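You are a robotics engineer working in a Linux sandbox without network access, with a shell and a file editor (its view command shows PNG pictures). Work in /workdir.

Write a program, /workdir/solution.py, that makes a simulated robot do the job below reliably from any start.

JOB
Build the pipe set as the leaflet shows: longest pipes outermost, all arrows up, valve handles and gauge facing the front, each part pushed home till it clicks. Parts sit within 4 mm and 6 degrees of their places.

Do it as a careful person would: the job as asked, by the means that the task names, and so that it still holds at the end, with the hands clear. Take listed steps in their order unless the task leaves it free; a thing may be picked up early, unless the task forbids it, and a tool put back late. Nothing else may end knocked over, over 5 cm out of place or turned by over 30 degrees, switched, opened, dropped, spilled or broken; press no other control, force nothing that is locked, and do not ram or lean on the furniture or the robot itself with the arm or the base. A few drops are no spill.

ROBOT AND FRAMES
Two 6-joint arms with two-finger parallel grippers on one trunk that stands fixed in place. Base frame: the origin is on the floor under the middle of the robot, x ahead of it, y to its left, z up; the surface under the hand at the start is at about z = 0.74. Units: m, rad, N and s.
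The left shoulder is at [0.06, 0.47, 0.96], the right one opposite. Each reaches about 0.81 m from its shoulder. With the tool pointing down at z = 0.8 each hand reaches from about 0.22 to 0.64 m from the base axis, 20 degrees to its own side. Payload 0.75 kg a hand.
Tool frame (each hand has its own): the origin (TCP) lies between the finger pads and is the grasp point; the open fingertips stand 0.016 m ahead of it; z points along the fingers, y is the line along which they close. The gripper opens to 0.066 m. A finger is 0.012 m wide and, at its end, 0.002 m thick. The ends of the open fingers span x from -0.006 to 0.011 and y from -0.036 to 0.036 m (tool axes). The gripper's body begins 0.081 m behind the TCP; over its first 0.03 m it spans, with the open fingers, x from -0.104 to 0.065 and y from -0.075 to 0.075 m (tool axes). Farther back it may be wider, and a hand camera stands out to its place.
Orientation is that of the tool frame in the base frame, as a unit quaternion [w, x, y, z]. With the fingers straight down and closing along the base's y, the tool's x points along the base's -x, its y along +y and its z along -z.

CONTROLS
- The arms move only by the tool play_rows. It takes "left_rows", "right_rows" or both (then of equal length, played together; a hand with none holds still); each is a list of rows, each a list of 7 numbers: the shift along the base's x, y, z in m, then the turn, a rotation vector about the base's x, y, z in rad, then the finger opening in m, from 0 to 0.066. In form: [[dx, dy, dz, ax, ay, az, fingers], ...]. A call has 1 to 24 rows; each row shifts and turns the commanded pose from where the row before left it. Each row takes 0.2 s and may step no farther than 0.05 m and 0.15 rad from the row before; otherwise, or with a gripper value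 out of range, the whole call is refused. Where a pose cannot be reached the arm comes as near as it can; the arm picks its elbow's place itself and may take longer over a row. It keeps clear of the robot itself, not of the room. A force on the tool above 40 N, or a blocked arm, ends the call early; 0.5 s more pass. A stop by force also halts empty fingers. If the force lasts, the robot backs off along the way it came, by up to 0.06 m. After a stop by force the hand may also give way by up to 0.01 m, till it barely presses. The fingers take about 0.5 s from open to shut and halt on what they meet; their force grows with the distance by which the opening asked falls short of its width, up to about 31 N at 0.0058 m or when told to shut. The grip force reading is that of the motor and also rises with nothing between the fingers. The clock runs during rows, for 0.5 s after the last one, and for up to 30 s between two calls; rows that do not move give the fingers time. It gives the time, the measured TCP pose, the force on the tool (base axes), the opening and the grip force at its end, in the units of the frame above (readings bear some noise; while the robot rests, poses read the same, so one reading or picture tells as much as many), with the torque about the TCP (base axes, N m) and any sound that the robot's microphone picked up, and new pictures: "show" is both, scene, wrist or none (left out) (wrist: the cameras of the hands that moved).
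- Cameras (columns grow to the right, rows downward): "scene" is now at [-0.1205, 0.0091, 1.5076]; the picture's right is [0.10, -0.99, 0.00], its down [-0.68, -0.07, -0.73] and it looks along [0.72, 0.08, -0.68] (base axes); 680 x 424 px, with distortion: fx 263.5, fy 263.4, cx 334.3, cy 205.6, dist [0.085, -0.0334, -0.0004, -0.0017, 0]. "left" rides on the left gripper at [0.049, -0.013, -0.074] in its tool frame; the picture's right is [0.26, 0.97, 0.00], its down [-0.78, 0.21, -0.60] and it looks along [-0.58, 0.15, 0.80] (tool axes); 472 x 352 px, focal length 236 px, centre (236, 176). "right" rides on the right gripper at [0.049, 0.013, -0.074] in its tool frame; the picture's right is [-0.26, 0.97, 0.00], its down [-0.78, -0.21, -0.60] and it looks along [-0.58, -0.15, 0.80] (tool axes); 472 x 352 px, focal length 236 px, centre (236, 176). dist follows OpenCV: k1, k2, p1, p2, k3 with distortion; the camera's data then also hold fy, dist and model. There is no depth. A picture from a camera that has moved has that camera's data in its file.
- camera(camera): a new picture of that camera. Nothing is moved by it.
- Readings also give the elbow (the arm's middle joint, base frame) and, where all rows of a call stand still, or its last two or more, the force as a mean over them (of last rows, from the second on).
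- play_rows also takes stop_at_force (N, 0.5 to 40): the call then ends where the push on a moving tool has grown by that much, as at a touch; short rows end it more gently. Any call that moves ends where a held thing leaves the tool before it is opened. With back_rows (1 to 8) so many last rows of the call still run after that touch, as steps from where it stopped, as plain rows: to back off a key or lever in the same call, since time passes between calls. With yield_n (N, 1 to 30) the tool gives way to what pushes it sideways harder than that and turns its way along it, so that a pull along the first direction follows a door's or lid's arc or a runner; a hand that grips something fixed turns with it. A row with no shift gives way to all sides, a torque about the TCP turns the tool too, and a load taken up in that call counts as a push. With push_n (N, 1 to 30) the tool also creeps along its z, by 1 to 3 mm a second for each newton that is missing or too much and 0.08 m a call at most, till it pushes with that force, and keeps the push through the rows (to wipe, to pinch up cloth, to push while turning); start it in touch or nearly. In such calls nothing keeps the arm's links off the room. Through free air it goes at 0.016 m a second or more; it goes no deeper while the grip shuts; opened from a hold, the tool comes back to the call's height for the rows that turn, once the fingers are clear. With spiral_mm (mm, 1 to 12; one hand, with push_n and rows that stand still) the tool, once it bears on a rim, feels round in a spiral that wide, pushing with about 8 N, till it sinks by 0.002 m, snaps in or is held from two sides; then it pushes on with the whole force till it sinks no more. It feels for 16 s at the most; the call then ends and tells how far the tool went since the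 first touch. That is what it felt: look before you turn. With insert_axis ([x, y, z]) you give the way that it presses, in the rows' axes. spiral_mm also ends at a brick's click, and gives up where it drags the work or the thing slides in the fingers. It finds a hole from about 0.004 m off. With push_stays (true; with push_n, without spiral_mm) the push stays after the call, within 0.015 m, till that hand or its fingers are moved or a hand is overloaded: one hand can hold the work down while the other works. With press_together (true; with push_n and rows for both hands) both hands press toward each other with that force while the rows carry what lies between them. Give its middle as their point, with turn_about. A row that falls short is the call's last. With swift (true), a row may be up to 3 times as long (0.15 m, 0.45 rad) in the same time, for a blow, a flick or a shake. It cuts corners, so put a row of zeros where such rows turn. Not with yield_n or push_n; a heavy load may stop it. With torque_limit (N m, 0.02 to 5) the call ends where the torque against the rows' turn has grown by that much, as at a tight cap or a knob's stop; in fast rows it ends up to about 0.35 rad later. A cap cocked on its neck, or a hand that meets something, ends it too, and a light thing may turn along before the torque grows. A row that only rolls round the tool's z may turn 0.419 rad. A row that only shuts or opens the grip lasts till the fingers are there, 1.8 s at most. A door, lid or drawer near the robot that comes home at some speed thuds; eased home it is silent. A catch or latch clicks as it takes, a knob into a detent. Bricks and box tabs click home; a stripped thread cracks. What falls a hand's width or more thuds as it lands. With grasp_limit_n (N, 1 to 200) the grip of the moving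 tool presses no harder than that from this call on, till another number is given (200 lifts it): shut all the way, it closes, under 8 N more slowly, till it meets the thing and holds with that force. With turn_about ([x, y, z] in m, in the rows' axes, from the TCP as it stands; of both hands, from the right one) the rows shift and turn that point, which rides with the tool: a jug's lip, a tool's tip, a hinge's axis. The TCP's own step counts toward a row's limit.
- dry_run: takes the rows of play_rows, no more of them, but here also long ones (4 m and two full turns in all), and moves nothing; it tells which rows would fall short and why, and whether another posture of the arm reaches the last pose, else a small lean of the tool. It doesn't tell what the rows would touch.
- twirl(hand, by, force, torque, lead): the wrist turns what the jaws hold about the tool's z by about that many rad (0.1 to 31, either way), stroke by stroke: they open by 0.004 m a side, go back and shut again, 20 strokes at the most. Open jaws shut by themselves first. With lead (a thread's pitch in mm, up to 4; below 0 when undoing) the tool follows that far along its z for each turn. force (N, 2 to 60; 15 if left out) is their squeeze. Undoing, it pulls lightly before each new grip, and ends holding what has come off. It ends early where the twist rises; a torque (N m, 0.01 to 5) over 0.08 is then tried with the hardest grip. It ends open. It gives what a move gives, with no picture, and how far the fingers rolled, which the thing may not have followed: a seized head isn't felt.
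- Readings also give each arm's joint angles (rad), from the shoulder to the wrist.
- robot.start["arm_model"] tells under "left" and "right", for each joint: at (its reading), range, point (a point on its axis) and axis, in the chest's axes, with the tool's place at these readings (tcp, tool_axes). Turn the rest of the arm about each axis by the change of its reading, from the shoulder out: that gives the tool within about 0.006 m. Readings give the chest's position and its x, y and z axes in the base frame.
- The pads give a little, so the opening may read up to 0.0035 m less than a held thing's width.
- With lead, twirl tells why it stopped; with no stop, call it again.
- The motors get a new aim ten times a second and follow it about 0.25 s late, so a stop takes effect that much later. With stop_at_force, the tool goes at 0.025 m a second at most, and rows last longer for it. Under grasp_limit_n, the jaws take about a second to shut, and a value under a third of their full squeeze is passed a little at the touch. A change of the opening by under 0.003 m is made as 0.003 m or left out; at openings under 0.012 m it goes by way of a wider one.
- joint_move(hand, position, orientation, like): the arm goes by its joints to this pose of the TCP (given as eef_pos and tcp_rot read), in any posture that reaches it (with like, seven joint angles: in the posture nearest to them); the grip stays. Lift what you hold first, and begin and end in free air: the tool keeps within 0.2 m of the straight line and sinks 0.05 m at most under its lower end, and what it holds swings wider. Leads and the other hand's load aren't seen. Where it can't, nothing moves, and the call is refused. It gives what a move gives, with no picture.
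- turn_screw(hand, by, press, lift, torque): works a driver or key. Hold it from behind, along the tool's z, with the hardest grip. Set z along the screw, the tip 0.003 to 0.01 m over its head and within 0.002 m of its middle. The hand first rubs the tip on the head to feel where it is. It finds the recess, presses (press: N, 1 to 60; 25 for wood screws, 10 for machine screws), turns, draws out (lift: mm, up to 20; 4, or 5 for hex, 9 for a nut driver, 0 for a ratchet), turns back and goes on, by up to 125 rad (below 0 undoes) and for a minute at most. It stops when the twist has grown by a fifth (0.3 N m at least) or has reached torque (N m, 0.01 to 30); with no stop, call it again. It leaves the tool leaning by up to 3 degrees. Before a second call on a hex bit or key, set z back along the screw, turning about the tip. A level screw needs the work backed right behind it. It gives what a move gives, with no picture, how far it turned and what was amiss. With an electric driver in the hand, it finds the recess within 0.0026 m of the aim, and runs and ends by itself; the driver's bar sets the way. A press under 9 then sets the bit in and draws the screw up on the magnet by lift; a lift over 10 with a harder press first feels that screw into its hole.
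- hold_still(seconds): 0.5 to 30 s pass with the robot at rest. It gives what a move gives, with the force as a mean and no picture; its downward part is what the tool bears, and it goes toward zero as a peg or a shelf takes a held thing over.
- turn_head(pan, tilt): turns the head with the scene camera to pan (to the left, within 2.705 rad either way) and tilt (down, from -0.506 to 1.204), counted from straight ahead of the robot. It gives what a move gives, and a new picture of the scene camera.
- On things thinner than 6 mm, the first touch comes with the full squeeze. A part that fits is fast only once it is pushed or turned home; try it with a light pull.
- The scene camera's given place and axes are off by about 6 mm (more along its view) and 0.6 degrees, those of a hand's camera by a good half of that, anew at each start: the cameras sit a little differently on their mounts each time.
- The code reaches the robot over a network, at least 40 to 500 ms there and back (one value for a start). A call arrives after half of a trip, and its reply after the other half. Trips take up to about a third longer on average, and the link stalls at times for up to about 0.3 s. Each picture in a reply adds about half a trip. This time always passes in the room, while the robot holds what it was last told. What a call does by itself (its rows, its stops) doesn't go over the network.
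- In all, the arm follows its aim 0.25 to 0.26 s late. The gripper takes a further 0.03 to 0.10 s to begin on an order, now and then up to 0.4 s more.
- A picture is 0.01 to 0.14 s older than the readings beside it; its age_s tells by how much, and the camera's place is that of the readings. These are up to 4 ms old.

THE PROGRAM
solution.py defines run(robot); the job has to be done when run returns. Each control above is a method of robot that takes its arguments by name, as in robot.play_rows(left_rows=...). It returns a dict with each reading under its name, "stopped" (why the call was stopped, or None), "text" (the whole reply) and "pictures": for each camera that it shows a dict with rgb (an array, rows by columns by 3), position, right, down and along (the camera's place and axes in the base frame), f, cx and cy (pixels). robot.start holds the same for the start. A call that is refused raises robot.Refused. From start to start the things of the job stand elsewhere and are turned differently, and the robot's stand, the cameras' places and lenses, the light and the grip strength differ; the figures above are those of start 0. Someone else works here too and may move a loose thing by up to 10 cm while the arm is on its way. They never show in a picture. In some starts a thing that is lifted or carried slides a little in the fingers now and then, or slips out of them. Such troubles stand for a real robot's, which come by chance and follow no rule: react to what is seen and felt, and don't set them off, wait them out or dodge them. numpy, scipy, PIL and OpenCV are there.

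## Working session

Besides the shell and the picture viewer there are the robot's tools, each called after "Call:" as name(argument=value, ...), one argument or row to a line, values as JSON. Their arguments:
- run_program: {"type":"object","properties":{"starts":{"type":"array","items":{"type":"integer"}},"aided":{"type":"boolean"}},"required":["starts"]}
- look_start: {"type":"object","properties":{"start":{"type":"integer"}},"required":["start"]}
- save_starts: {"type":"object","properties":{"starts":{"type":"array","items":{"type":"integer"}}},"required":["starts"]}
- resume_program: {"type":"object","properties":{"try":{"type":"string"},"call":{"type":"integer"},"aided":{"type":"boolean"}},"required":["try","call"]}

Start 0 reads:
time_s: 0.0
left_eef_pos: [0.323, 0.144, 1.0073]
left_tcp_rot: [-0.006, 0.002, 1.0, 0.009]
left_ft_force: [-0.1, -0.2, -0.7]
left_torque: [-0.03, -0.03, -0.01]
left_gripper_width: 0.066
left_gripper_force: 0.0
left_joint angles: [0.892, 0.225, 0.0, 1.454, 0.0, 1.485, 0.888]
left_elbow: [0.1379, 0.3731, 1.2389]
right_eef_pos: [0.3561, -0.2185, 1.0365]
right_tcp_rot: [-0.008, -0.004, 1.0, -0.006]
right_ft_force: [-0.2, -0.2, 0.1]
right_torque: [0.01, 0.0, -0.02]
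right_gripper_width: 0.066
right_gripper_force: 0.0
right_joint angles: [0.703, 0.113, 0.0, 1.508, 0.002, 1.541, 0.696]
right_elbow: [0.131, -0.4101, 1.2509]
chest position: [-0.0001, 0.0002, 0.9601]
chest axes: [[1.0, -0.0002, 0.0], [0.0002, 1.0, 0.0], [0.0, 0.0, 1.0]]
head pan, tilt: [0.105, 0.754]
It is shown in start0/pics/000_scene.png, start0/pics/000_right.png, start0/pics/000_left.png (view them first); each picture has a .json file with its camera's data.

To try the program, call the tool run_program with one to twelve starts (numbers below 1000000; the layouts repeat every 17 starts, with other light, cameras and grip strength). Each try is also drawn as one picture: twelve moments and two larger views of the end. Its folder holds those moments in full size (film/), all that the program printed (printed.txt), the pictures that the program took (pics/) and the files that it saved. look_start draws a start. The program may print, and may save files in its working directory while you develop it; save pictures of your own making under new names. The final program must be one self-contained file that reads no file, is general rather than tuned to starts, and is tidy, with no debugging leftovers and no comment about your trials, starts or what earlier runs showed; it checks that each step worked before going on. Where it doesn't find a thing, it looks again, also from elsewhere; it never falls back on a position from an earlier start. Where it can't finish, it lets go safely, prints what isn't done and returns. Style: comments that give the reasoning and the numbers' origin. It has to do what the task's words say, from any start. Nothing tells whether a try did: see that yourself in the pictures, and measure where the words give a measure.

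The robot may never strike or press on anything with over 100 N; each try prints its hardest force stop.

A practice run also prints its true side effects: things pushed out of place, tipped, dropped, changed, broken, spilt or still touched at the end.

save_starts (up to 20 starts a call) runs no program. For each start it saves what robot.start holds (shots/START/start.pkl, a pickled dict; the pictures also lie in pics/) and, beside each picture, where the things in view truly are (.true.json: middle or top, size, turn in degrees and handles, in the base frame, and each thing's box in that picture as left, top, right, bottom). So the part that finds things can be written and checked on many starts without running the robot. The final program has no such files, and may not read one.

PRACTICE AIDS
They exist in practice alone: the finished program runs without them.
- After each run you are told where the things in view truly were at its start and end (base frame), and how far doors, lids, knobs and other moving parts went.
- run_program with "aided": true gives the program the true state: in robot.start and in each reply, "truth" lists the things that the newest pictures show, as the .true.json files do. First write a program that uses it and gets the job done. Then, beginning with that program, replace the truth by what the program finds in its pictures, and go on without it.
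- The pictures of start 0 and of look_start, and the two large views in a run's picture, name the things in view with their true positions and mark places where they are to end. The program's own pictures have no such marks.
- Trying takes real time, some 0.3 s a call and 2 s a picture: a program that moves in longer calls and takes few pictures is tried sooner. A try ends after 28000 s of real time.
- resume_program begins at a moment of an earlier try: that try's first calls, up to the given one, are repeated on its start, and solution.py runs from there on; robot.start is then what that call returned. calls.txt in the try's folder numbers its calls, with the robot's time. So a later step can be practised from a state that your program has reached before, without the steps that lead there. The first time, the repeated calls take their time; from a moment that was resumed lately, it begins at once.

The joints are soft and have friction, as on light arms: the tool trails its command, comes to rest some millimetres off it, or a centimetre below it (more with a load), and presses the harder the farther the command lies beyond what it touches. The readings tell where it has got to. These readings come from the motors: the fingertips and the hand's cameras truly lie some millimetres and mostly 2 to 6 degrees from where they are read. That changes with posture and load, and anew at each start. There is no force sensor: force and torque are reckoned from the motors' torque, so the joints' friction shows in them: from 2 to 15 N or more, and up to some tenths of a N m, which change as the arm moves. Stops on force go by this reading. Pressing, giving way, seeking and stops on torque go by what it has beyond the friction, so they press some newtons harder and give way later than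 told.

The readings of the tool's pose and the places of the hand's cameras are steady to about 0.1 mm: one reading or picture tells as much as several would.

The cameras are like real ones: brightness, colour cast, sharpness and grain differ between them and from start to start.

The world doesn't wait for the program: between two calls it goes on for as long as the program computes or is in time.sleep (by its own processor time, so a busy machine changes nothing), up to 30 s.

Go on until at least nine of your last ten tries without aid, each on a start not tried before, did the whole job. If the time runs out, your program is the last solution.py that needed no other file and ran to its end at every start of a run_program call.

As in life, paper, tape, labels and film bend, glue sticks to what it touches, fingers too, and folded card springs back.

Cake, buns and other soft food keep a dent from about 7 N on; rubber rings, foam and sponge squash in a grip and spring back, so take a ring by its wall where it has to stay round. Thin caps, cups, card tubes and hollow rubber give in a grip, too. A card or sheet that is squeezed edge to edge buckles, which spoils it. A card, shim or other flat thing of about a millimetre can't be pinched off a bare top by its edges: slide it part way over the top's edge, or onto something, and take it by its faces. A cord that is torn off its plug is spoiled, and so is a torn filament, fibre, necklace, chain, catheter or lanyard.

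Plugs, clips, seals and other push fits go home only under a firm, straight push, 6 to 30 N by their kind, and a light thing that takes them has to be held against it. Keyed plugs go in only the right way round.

```bash
cd /workdir; ls -laR . | head -50; cat start0/pics/*.json; nproc; free -g; python3 -c "import cv2, scipy, numpy; print(cv2.__version__, scipy.__version__, numpy.__version__)"; pip list 2>/dev/null
```

```text
.:
total 16
drwxr-xr-x  4 agent agent 4096 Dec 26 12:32 .
drwxr-xr-x 22 root  root  4096 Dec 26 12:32 ..
drwxr-xr-x  2 agent agent 4096 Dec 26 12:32 pics
drwxr-xr-x  3 agent agent 4096 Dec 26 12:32 start0

./pics:
total 8
drwxr-xr-x 2 agent agent 4096 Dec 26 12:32 .
drwxr-xr-x 4 agent agent 4096 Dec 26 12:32 ..

./start0:
total 12
drwxr-xr-x 3 agent agent 4096 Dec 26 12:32 .
drwxr-xr-x 4 agent agent 4096 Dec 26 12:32 ..
drwxr-xr-x 2 agent agent 4096 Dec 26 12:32 pics

./start0/pics:
total 896
drwxr-xr-x 2 agent agent   4096 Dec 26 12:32 .
drwxr-xr-x 3 agent agent   4096 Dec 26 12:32 ..
-rw-r--r-- 1 agent agent    196 Jan  1  1970 000_left.json
-rw-r--r-- 1 agent agent 269055 Jan  1  1970 000_left.png
-rw-r--r-- 1 agent agent    201 Jan  1  1970 000_right.json
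-rw-r--r-- 1 agent agent 253865 Jan  1  1970 000_right.png
-rw-r--r-- 1 agent agent    275 Jan  1  1970 000_scene.json
-rw-r--r-- 1 agent agent 371001 Jan  1  1970 000_scene.png
{"position": [0.2744, 0.1297, 1.0811], "right": [-0.254, 0.967, 0.0192], "down": [0.7841, 0.1942, 0.5895], "along": [0.5663, 0.1649, -0.8075], "f": 236.0, "cx": 236.0, "cy": 176.0, "age_s": 0.046}{"position": [0.3086, -0.2059, 1.1114], "right": [0.2482, 0.9686, -0.0169], "down": [0.7871, -0.1914, 0.5864], "along": [0.5648, -0.1588, -0.8099], "f": 236.0, "cx": 236.0, "cy": 176.0, "age_s": 0.028}{"position": [-0.1205, 0.0091, 1.5076], "right": [0.1037, -0.9946, 0.0], "down": [-0.6809, -0.071, -0.729], "along": [0.725, 0.0756, -0.6846], "f": 263.5, "cx": 334.3, "cy": 205.6, "fy": 263.4, "dist": [0.085, -0.0334, -0.0004, -0.0017, 0], "model": "radial", "age_s": 0.053}2
               total        used        free      shared  buff/cache   available
Mem:               3           0           3           0           0           3
Swap:              0           0           0
4.12.0 1.16.1 2.3.5
```

View /workdir/start0/pics/000_scene.png

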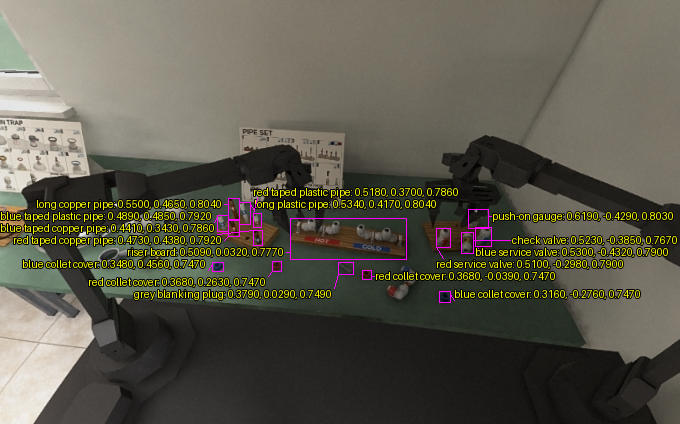

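View /workdir/start0/pics/000_right.png

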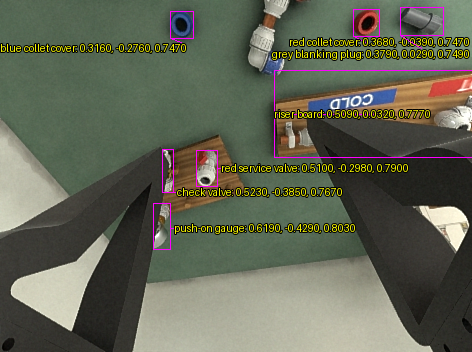

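View /workdir/start0/pics/000_left.png

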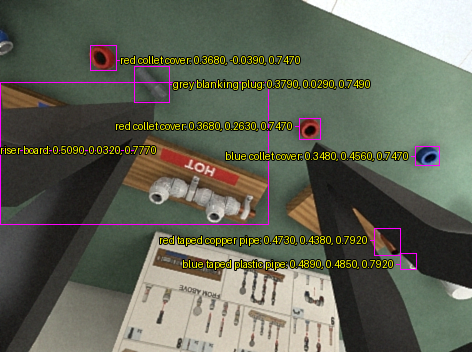

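Call:
save_starts(
  starts=[0,1,2,3,4,5,6,7,8,9,10,11,12,13,14,15,16],
)

```text
shots/0: start.pkl, pics/000_scene.true.json, pics/000_right.true.json, pics/000_left.true.json
shots/1: start.pkl, pics/000_scene.true.json, pics/000_right.true.json, pics/000_left.true.json
shots/2: start.pkl, pics/000_scene.true.json, pics/000_right.true.json, pics/000_left.true.json
shots/3: start.pkl, pics/000_scene.true.json, pics/000_right.true.json, pics/000_left.true.json
shots/4: start.pkl, pics/000_scene.true.json, pics/000_right.true.json, pics/000_left.true.json
shots/5: start.pkl, pics/000_scene.true.json, pics/000_right.true.json, pics/000_left.true.json
shots/6: start.pkl, pics/000_scene.true.json, pics/000_right.true.json, pics/000_left.true.json
shots/7: start.pkl, pics/000_scene.true.json, pics/000_right.true.json, pics/000_left.true.json
shots/8: start.pkl, pics/000_scene.true.json, pics/000_right.true.json, pics/000_left.true.json
shots/9: start.pkl, pics/000_scene.true.json, pics/000_right.true.json, pics/000_left.true.json
shots/10: start.pkl, pics/000_scene.true.json, pics/000_right.true.json, pics/000_left.true.json
shots/11: start.pkl, pics/000_scene.true.json, pics/000_right.true.json, pics/000_left.true.json
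shots/12: start.pkl, pics/000_scene.true.json, pics/000_right.true.json, pics/000_left.true.json
shots/13: start.pkl, pics/000_scene.true.json, pics/000_right.true.json, pics/000_left.true.json
shots/14: start.pkl, pics/000_scene.true.json, pics/000_right.true.json, pics/000_left.true.json
shots/15: start.pkl, pics/000_scene.true.json, pics/000_right.true.json, pics/000_left.true.json
shots/16: start.pkl, pics/000_scene.true.json, pics/000_right.true.json, pics/000_left.true.json
```

Call:
look_start(
  start=1,
)

```text
time_s: 0.0
left_eef_pos: [0.3732, 0.188, 1.0098]
left_tcp_rot: [-0.007, 0.001, 1.0, 0.008]
left_ft_force: [0.1, 0.2, 0.2]
left_torque: [0.01, -0.03, 0.01]
left_gripper_width: 0.066
left_gripper_force: 0.1
left_joint angles: [0.733, 0.232, 0.0, 1.435, -0.002, 1.497, 0.731]
left_elbow: [0.154, 0.3852, 1.238]
right_eef_pos: [0.3165, -0.1578, 1.0815]
right_tcp_rot: [-0.007, -0.002, 1.0, -0.007]
right_ft_force: [-0.1, 1.1, -0.2]
right_torque: [0.01, 0.02, 0.05]
right_gripper_width: 0.066
right_gripper_force: 0.0
right_joint angles: [0.881, 0.173, 0.0, 1.278, 0.003, 1.712, 0.878]
right_elbow: [0.1301, -0.3851, 1.2451]
chest position: [-0.0, 0.0001, 0.9601]
chest axes: [[1.0, -0.0002, 0.0], [0.0002, 1.0, 0.0], [0.0, 0.0, 1.0]]
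head pan, tilt: [0.016, 0.853]
pictures: runs/002_start1/pics/000_scene.png, runs/002_start1/pics/000_right.png, runs/002_start1/pics/000_left.png
```

```bash
cd /workdir; ls -R shots/0 runs; cat shots/0/pics/000_scene.true.json; echo; python3 -c "
import pickle
d=pickle.load(open('shots/0/start.pkl','rb'))
for k,v in d.items():
    if k=='pictures':
        for c,p in v.items(): print(c,{a:(b if a!='rgb' else b.shape) for a,b in p.items()})
    else: print(k,repr(v))
"
```

```text
runs:
002_start1

runs/002_start1:
pics

runs/002_start1/pics:
000_left.json
000_left.png
000_right.json
000_right.png
000_scene.json
000_scene.png

shots/0:
pics
start.pkl

shots/0/pics:
000_left.json
000_left.png
000_left.true.json
000_right.json
000_right.png
000_right.true.json
000_scene.json
000_scene.png
000_scene.true.json
{"time_s": 0.0, "things": [{"name": "riser board", "centre": [0.509, 0.032, 0.777], "size": [0.41, 0.1, 0.075], "yaw": -94.0, "tilt": 0, "foot_top_z": [0.74, 0.815], "box": [290, 218, 406, 259]}, {"name": "red taped copper pipe", "centre": [0.473, 0.438, 0.792], "size": [0.015, 0.015, 0.094], "yaw": -109.0, "tilt": 0, "foot_top_z": [0.745, 0.839], "box": [228, 219, 239, 236]}, {"name": "blue taped copper pipe", "centre": [0.441, 0.343, 0.786], "size": [0.015, 0.015, 0.082], "yaw": -109.0, "tilt": 0, "foot_top_z": [0.745, 0.827], "box": [253, 230, 262, 245]}, {"name": "long copper pipe", "centre": [0.55, 0.465, 0.804], "size": [0.015, 0.015, 0.118], "yaw": -109.0, "tilt": 0, "foot_top_z": [0.745, 0.863], "box": [228, 198, 239, 220]}, {"name": "long plastic pipe", "centre": [0.534, 0.417, 0.804], "size": [0.015, 0.015, 0.118], "yaw": -109.0, "tilt": 0, "foot_top_z": [0.745, 0.863], "box": [239, 202, 250, 224]}, {"name": "red collet cover", "centre": [0.368, 0.263, 0.747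], "size": [0.029, 0.029, 0.013], "yaw": 143.0, "tilt": 0, "foot_top_z": [0.74, 0.753], "box": [272, 261, 281, 271]}, {"name": "red collet cover", "centre": [0.368, -0.039, 0.747], "size": [0.029, 0.029, 0.013], "yaw": -54.0, "tilt": 0, "foot_top_z": [0.74, 0.753], "box": [362, 270, 371, 279]}, {"name": "blue collet cover", "centre": [0.348, 0.456, 0.747], "size": [0.029, 0.029, 0.013], "yaw": 124.0, "tilt": 0, "foot_top_z": [0.74, 0.753], "box": [212, 262, 223, 271]}, {"name": "blue collet cover", "centre": [0.316, -0.276, 0.747], "size": [0.029, 0.029, 0.013], "yaw": 38.0, "tilt": 0, "foot_top_z": [0.74, 0.753], "box": [439, 291, 450, 302]}, {"name": "red service valve", "centre": [0.51, -0.298, 0.79], "size": [0.03, 0.039, 0.076], "yaw": -82.0, "tilt": 0, "foot_top_z": [0.752, 0.828], "box": [436, 228, 450, 247]}, {"name": "blue service valve", "centre": [0.53, -0.432, 0.79], "size": [0.03, 0.039, 0.076], "yaw": -82.0, "tilt": 0, "foot_top_z": [0.752, 0.828], "box": [475, 227, 491, 246]}, {"name": "check valve", "centre": [0.523, -0.385, 0.767], "size": [0.03, 0.03, 0.082], "yaw": 76.0, "tilt": 90, "foot_top_z": [0.752, 0.782], "box": [461, 232, 473, 253]}, {"name": "push-on gauge", "centre": [0.619, -0.429, 0.803], "size": [0.049, 0.03, 0.102], "yaw": -82.0, "tilt": 0, "foot_top_z": [0.752, 0.854], "box": [468, 209, 488, 228]}, {"name": "red taped plastic pipe", "centre": [0.518, 0.37, 0.786], "size": [0.015, 0.015, 0.082], "yaw": -109.0, "tilt": 0, "foot_top_z": [0.745, 0.827], "box": [253, 213, 261, 227]}, {"name": "blue taped plastic pipe", "centre": [0.489, 0.485, 0.792], "size": [0.015, 0.015, 0.094], "yaw": -109.0, "tilt": 0, "foot_top_z": [0.745, 0.839], "box": [217, 215, 228, 231]}, {"name": "grey blanking plug", "centre": [0.379, 0.029, 0.749], "size": [0.02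, 0.02, 0.048], "yaw": 173.0, "tilt": 85, "foot_top_z": [0.735, 0.763], "box": [338, 262, 353, 274]}]}
stopped None
text 'time_s: 0.0\nleft_eef_pos: [0.323, 0.144, 1.0073]\nleft_tcp_rot: [-0.006, 0.002, 1.0, 0.009]\nleft_ft_force: [-0.1, -0.2, -0.7]\nleft_torque: [-0.03, -0.03, -0.01]\nleft_gripper_width: 0.066\nleft_gripper_force: 0.0\nleft_joint angles: [0.892, 0.225, 0.0, 1.454, 0.0, 1.485, 0.888]\nleft_elbow: [0.1379, 0.3731, 1.2389]\nright_eef_pos: [0.3561, -0.2185, 1.0365]\nright_tcp_rot: [-0.008, -0.004, 1.0, -0.006]\nright_ft_force: [-0.2, -0.2, 0.1]\nright_torque: [0.01, 0.0, -0.02]\nright_gripper_width: 0.066\nright_gripper_force: 0.0\nright_joint angles: [0.703, 0.113, 0.0, 1.508, 0.002, 1.541, 0.696]\nright_elbow: [0.131, -0.4101, 1.2509]\nchest position: [-0.0001, 0.0002, 0.9601]\nchest axes: [[1.0, -0.0002, 0.0], [0.0002, 1.0, 0.0], [0.0, 0.0, 1.0]]\nhead pan, tilt: [0.105, 0.754]'
time_s 0.0
left_eef_pos [0.323, 0.144, 1.0073]
left_tcp_rot [-0.006, 0.002, 1.0, 0.009]
left_ft_force [-0.1, -0.2, -0.7]
left_torque [-0.03, -0.03, -0.01]
left_gripper_width 0.066
left_gripper_force 0.0
left_joint angles [0.892, 0.225, 0.0, 1.454, 0.0, 1.485, 0.888]
left_elbow [0.1379, 0.3731, 1.2389]
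right_eef_pos [0.3561, -0.2185, 1.0365]
right_tcp_rot [-0.008, -0.004, 1.0, -0.006]
right_ft_force [-0.2, -0.2, 0.1]
right_torque [0.01, 0.0, -0.02]
right_gripper_width 0.066
right_gripper_force 0.0
right_joint angles [0.703, 0.113, 0.0, 1.508, 0.002, 1.541, 0.696]
right_elbow [0.131, -0.4101, 1.2509]
chest position [-0.0001, 0.0002, 0.9601]
chest axes [[1.0, -0.0002, 0.0], [0.0002, 1.0, 0.0], [0.0, 0.0, 1.0]]
head pan, tilt [0.105, 0.754]
scene {'position': array([-0.1205,  0.0091,  1.5076]), 'right': array([ 0.1037, -0.9946,  0.    ]), 'down': array([-0.6809, -0.071 , -0.729 ]), 'along': array([ 0.725 ,  0.0756, -0.6846]), 'f': 263.5, 'cx': 334.3, 'cy': 205.6, 'fy': 263.4, 'dist': array([ 0.085 , -0.0334, -0.0004, -0.0017,  0.    ]), 'model': 'radial', 'age_s': 0.053, 'rgb': (424, 680, 3)}
right {'position': array([ 0.3086, -0.2059,  1.1114]), 'right': array([ 0.2482,  0.9686, -0.0169]), 'down': array([ 0.7871, -0.1914,  0.5864]), 'along': array([ 0.5648, -0.1588, -0.8099]), 'f': 236.0, 'cx': 236.0, 'cy': 176.0, 'age_s': 0.028, 'rgb': (352, 472, 3)}
left {'position': array([0.2744, 0.1297, 1.0811]), 'right': array([-0.254 ,  0.967 ,  0.0192]), 'down': array([0.7841, 0.1942, 0.5895]), 'along': array([ 0.5663,  0.1649, -0.8075]), 'f': 236.0, 'cx': 236.0, 'cy': 176.0, 'age_s': 0.046, 'rgb': (352, 472, 3)}
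arm_model {'left': {'at': [0.89186, 0.22462, 0.0, 1.45368, 0.00017, 1.48493, 0.88802], 'range': [[-3.05433, 3.05433], [-1.81514, 1.22173], [0.0, 0.0], [0.03491, 3.10669], [-3.05433, 3.05433], [-1.8326, 2.19911], [-3.05433, 3.05433]], 'point': [[0.06, 0.47, -0.048], [0.06, 0.47, 0.0], [0.06, 0.47, 0.0], [0.1384, 0.3728, 0.2792], [0.2633, 0.2181, 0.2577], [0.3257, 0.1407, 0.247], [0.3243, 0.1425, 0.1423]], 'axis': [[0.0, 0.0, -1.0], [0.7782, 0.628, 0.0], [0.0, 0.0, 0.0], [0.7782, 0.628, 0.0], [-0.6244, 0.7737, 0.1073], [0.7782, 0.628, -0.0002], [0.0138, -0.0168, 0.9998]], 'slides': [False, False, False, False, False, False, False], 'tcp': [0.3231, 0.1441, 0.0473], 'tool_axes': [[-0.9999, 0.0028, 0.013], [0.0031, 0.9999, 0.0168], [-0.013, 0.0168, -0.9998]]}, 'right': {'at': [0.70389, 0.11292, 0.0, 1.50814, 0.00105, 1.54165, 0.69586], 'range': [[-3.05433, 3.05433], [-1.81514, 1.22173], [0.0, 0.0], [0.03491, 3.10669], [-3.05433, 3.05433], [-1.8326, 2.19911], [-3.05433, 3.05433]], 'point': [[0.06, -0.47, -0.0481], [0.06, -0.47, 0.0], [0.06, -0.47, 0.0], [0.1309, -0.4098, 0.2914], [0.2831, -0.2805, 0.2813], [0.3593, -0.2159, 0.2763], [0.3575, -0.2173, 0.1716]], 'axis': [[0.0, 0.0, 1.0], [-0.6472, 0.7623, 0.0], [0.0, 0.0, 0.0], [-0.6472, 0.7623, 0.0], [0.7613, 0.6464, -0.0502], [-0.6472, 0.7623, 0.001], [-0.0167, -0.0129, -0.9998]], 'slides': [False, False, False, False, False, False, False], 'tcp': [0.356, -0.2185, 0.0766], 'tool_axes': [[-0.9998, -0.0071, 0.016], [-0.0073, 0.9999, -0.0127], [-0.0159, -0.0129, -0.9998]]}}
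```

View /workdir/runs/002_start1/pics/000_scene.png

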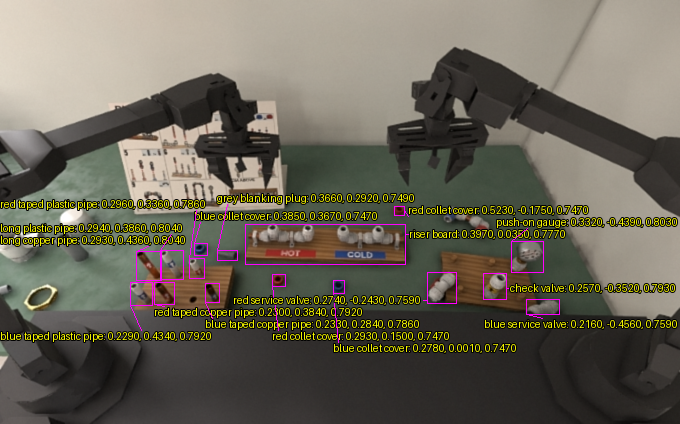

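View /workdir/shots/0/pics/000_scene.png

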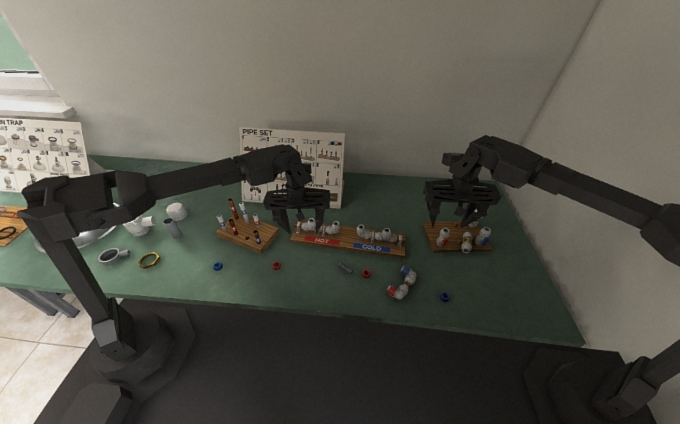

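```bash
cd /workdir; mkdir -p v; python3 -c "
from PIL import Image
ims=[Image.open(f'shots/{i}/pics/000_scene.png') for i in range(17)]
for k in range(3):
    W=Image.new('RGB',(680*2,424*3))
    for j,im in enumerate(ims[k*6:k*6+6]):
        W.paste(im,((j%2)*680,(j//2)*424))
    W.save(f'v/sc{k}.png')
im=Image.open('shots/0/pics/000_left.png').rotate(180).resize((472*3,352*3),Image.LANCZOS); im.save('v/l0.png')
"
python3 - <<'E'
import json
for i in range(17):
    d=json.load(open(f'/workdir/shots/{i}/pics/000_scene.true.json'))
    print(i)
    for t in d['things']:
        print('   ',t['name'].ljust(26),t['centre'],t['size'],t['yaw'],t['tilt'],t['foot_top_z'], {k:v for k,v in t.items() if k not in ('name','centre','size','yaw','tilt','foot_top_z','box')} or '')
    if i>3: break
E
```

```text
0
    riser board                [0.509, 0.032, 0.777] [0.41, 0.1, 0.075] -94.0 0 [0.74, 0.815] 
    red taped copper pipe      [0.473, 0.438, 0.792] [0.015, 0.015, 0.094] -109.0 0 [0.745, 0.839] 
    blue taped copper pipe     [0.441, 0.343, 0.786] [0.015, 0.015, 0.082] -109.0 0 [0.745, 0.827] 
    long copper pipe           [0.55, 0.465, 0.804] [0.015, 0.015, 0.118] -109.0 0 [0.745, 0.863] 
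    long plastic pipe          [0.534, 0.417, 0.804] [0.015, 0.015, 0.118] -109.0 0 [0.745, 0.863] 
    red collet cover           [0.368, 0.263, 0.747] [0.029, 0.029, 0.013] 143.0 0 [0.74, 0.753] 
    red collet cover           [0.368, -0.039, 0.747] [0.029, 0.029, 0.013] -54.0 0 [0.74, 0.753] 
    blue collet cover          [0.348, 0.456, 0.747] [0.029, 0.029, 0.013] 124.0 0 [0.74, 0.753] 
    blue collet cover          [0.316, -0.276, 0.747] [0.029, 0.029, 0.013] 38.0 0 [0.74, 0.753] 
    red service valve          [0.51, -0.298, 0.79] [0.03, 0.039, 0.076] -82.0 0 [0.752, 0.828] 
    blue service valve         [0.53, -0.432, 0.79] [0.03, 0.039, 0.076] -82.0 0 [0.752, 0.828] 
    check valve                [0.523, -0.385, 0.767] [0.03, 0.03, 0.082] 76.0 90 [0.752, 0.782] 
    push-on gauge              [0.619, -0.429, 0.803] [0.049, 0.03, 0.102] -82.0 0 [0.752, 0.854] 
    red taped plastic pipe     [0.518, 0.37, 0.786] [0.015, 0.015, 0.082] -109.0 0 [0.745, 0.827] 
    blue taped plastic pipe    [0.489, 0.485, 0.792] [0.015, 0.015, 0.094] -109.0 0 [0.745, 0.839] 
    grey blanking plug         [0.379, 0.029, 0.749] [0.02, 0.02, 0.048] 173.0 85 [0.735, 0.763] 
1
    riser board                [0.397, 0.035, 0.777] [0.41, 0.1, 0.075] -91.0 0 [0.74, 0.815] 
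    red taped copper pipe      [0.23, 0.384, 0.792] [0.015, 0.015, 0.094] -88.0 0 [0.745, 0.839] 
    blue taped copper pipe     [0.233, 0.284, 0.786] [0.015, 0.015, 0.082] -88.0 0 [0.745, 0.827] 
    long copper pipe           [0.293, 0.436, 0.804] [0.015, 0.015, 0.118] -88.0 0 [0.745, 0.863] 
    long plastic pipe          [0.294, 0.386, 0.804] [0.015, 0.015, 0.118] -88.0 0 [0.745, 0.863] 
    red collet cover           [0.293, 0.15, 0.747] [0.029, 0.029, 0.013] -35.0 0 [0.74, 0.753] 
    red collet cover           [0.523, -0.175, 0.747] [0.029, 0.029, 0.013] 43.0 0 [0.74, 0.753] 
    blue collet cover          [0.385, 0.367, 0.747] [0.029, 0.029, 0.013] 31.0 0 [0.74, 0.753] 
    blue collet cover          [0.278, 0.001, 0.747] [0.029, 0.029, 0.013] 64.0 0 [0.74, 0.753] 
    red service valve          [0.274, -0.243, 0.759] [0.03, 0.039, 0.076] 66.0 73 [0.726, 0.793] 
    blue service valve         [0.216, -0.456, 0.759] [0.03, 0.039, 0.076] -145.0 79 [0.729, 0.79] 
    check valve                [0.257, -0.352, 0.793] [0.03, 0.03, 0.082] -96.0 0 [0.752, 0.834] 
    push-on gauge              [0.332, -0.439, 0.803] [0.049, 0.03, 0.102] -96.0 0 [0.752, 0.854] 
    red taped plastic pipe     [0.296, 0.336, 0.786] [0.015, 0.015, 0.082] -88.0 0 [0.745, 0.827] 
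    blue taped plastic pipe    [0.229, 0.434, 0.792] [0.015, 0.015, 0.094] -88.0 0 [0.745, 0.839] 
    grey blanking plug         [0.366, 0.292, 0.749] [0.02, 0.02, 0.048] 76.0 85 [0.737, 0.761] 
2
    riser board                [0.452, 0.029, 0.777] [0.41, 0.1, 0.075] -95.0 0 [0.74, 0.815] 
    red taped copper pipe      [0.34, 0.393, 0.792] [0.015, 0.015, 0.094] -98.0 0 [0.745, 0.839] 
    blue taped copper pipe     [0.326, 0.294, 0.786] [0.015, 0.015, 0.082] -98.0 0 [0.745, 0.827] 
    long copper pipe           [0.411, 0.434, 0.804] [0.015, 0.015, 0.118] -98.0 0 [0.745, 0.863] 
    long plastic pipe          [0.404, 0.384, 0.804] [0.015, 0.015, 0.118] -98.0 0 [0.745, 0.863] 
    red collet cover           [0.563, 0.054, 0.747] [0.029, 0.029, 0.013] -47.0 0 [0.74, 0.753] 
    red collet cover           [0.276, -0.121, 0.747] [0.029, 0.029, 0.013] 24.0 0 [0.74, 0.753] 
    blue collet cover          [0.342, -0.156, 0.747] [0.029, 0.029, 0.013] 17.0 0 [0.74, 0.753] 
    blue collet cover          [0.307, -0.277, 0.747] [0.029, 0.029, 0.013] 141.0 0 [0.74, 0.753] 
    red service valve          [0.397, -0.261, 0.79] [0.03, 0.039, 0.076] -93.0 0 [0.752, 0.828] 
    blue service valve         [0.391, -0.397, 0.79] [0.03, 0.039, 0.076] -93.0 0 [0.752, 0.828] 
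    check valve                [0.398, -0.33, 0.793] [0.03, 0.03, 0.082] -93.0 0 [0.752, 0.834] 
    push-on gauge              [0.479, -0.411, 0.803] [0.049, 0.03, 0.102] -93.0 0 [0.752, 0.854] 
    red taped plastic pipe     [0.397, 0.335, 0.786] [0.015, 0.015, 0.082] -98.0 0 [0.745, 0.827] 
    blue taped plastic pipe    [0.348, 0.443, 0.792] [0.015, 0.015, 0.094] -98.0 0 [0.745, 0.839] 
    grey blanking plug         [0.56, 0.288, 0.749] [0.02, 0.02, 0.048] -60.0 85 [0.735, 0.763] 
3
    riser board                [0.495, 0.02, 0.777] [0.41, 0.1, 0.075] -90.0 0 [0.74, 0.815] 
    red taped copper pipe      [0.404, 0.411, 0.792] [0.015, 0.015, 0.094] -61.0 0 [0.745, 0.839] 
    blue taped copper pipe     [0.452, 0.323, 0.786] [0.015, 0.015, 0.082] -61.0 0 [0.745, 0.827] 
    long copper pipe           [0.435, 0.486, 0.804] [0.015, 0.015, 0.118] -61.0 0 [0.745, 0.863] 
    long plastic pipe          [0.46, 0.442, 0.804] [0.015, 0.015, 0.118] -61.0 0 [0.745, 0.863] 
    red collet cover           [0.368, 0.069, 0.747] [0.029, 0.029, 0.013] -46.0 0 [0.74, 0.753] 
    red collet cover           [0.322, -0.154, 0.747] [0.029, 0.029, 0.013] -156.0 0 [0.74, 0.753] 
    blue collet cover          [0.617, 0.068, 0.747] [0.029, 0.029, 0.013] 164.0 0 [0.74, 0.753] 
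    blue collet cover          [0.365, 0.127, 0.747] [0.029, 0.029, 0.013] 34.0 0 [0.74, 0.753] 
    red service valve          [0.401, -0.171, 0.754] [0.03, 0.039, 0.076] 86.0 90 [0.735, 0.772] 
    blue service valve         [0.364, -0.455, 0.759] [0.03, 0.039, 0.076] -113.0 73 [0.726, 0.793] 
    check valve                [0.365, -0.337, 0.793] [0.03, 0.03, 0.082] -79.0 0 [0.752, 0.834] 
    push-on gauge              [0.462, -0.398, 0.803] [0.049, 0.03, 0.102] -79.0 0 [0.752, 0.854] 
    red taped plastic pipe     [0.484, 0.398, 0.786] [0.015, 0.015, 0.082] -61.0 0 [0.745, 0.827] 
    blue taped plastic pipe    [0.379, 0.455, 0.792] [0.015, 0.015, 0.094] -61.0 0 [0.745, 0.839] 
    grey blanking plug         [0.413, 0.191, 0.749] [0.02, 0.02, 0.048] -68.0 85 [0.737, 0.761] 
4
    riser board                [0.555, 0.0, 0.777] [0.41, 0.1, 0.075] 93.0 0 [0.74, 0.815] 
    red taped copper pipe      [0.348, 0.237, 0.792] [0.015, 0.015, 0.094] -70.0 0 [0.745, 0.839] 
    blue taped copper pipe     [0.383, 0.143, 0.786] [0.015, 0.015, 0.082] -70.0 0 [0.745, 0.827] 
    long copper pipe           [0.391, 0.306, 0.804] [0.015, 0.015, 0.118] -70.0 0 [0.745, 0.863] 
    long plastic pipe          [0.408, 0.259, 0.804] [0.015, 0.015, 0.118] -70.0 0 [0.745, 0.863] 
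    red collet cover           [0.334, 0.025, 0.747] [0.029, 0.029, 0.013] -102.0 0 [0.74, 0.753] 
    red collet cover           [0.297, -0.311, 0.747] [0.029, 0.029, 0.013] -11.0 0 [0.74, 0.753] 
    blue collet cover          [0.366, -0.073, 0.747] [0.029, 0.029, 0.013] -20.0 0 [0.74, 0.753] 
    blue collet cover          [0.29, -0.055, 0.747] [0.029, 0.029, 0.013] 91.0 0 [0.74, 0.753] 
    red service valve          [0.403, -0.224, 0.754] [0.03, 0.039, 0.076] 84.0 90 [0.735, 0.772] 
    blue service valve         [0.389, -0.413, 0.79] [0.03, 0.039, 0.076] -91.0 0 [0.752, 0.828] 
    check valve                [0.377, -0.358, 0.765] [0.03, 0.03, 0.082] 83.0 95 [0.744, 0.786] 
    push-on gauge              [0.478, -0.425, 0.803] [0.049, 0.03, 0.102] -91.0 0 [0.752, 0.854] 
    red taped plastic pipe     [0.426, 0.212, 0.786] [0.015, 0.015, 0.082] -70.0 0 [0.745, 0.827] 
    blue taped plastic pipe    [0.331, 0.284, 0.792] [0.015, 0.015, 0.094] -70.0 0 [0.745, 0.839] 
    grey blanking plug         [0.459, 0.451, 0.749] [0.02, 0.02, 0.048] 19.0 85 [0.737, 0.761] 
```

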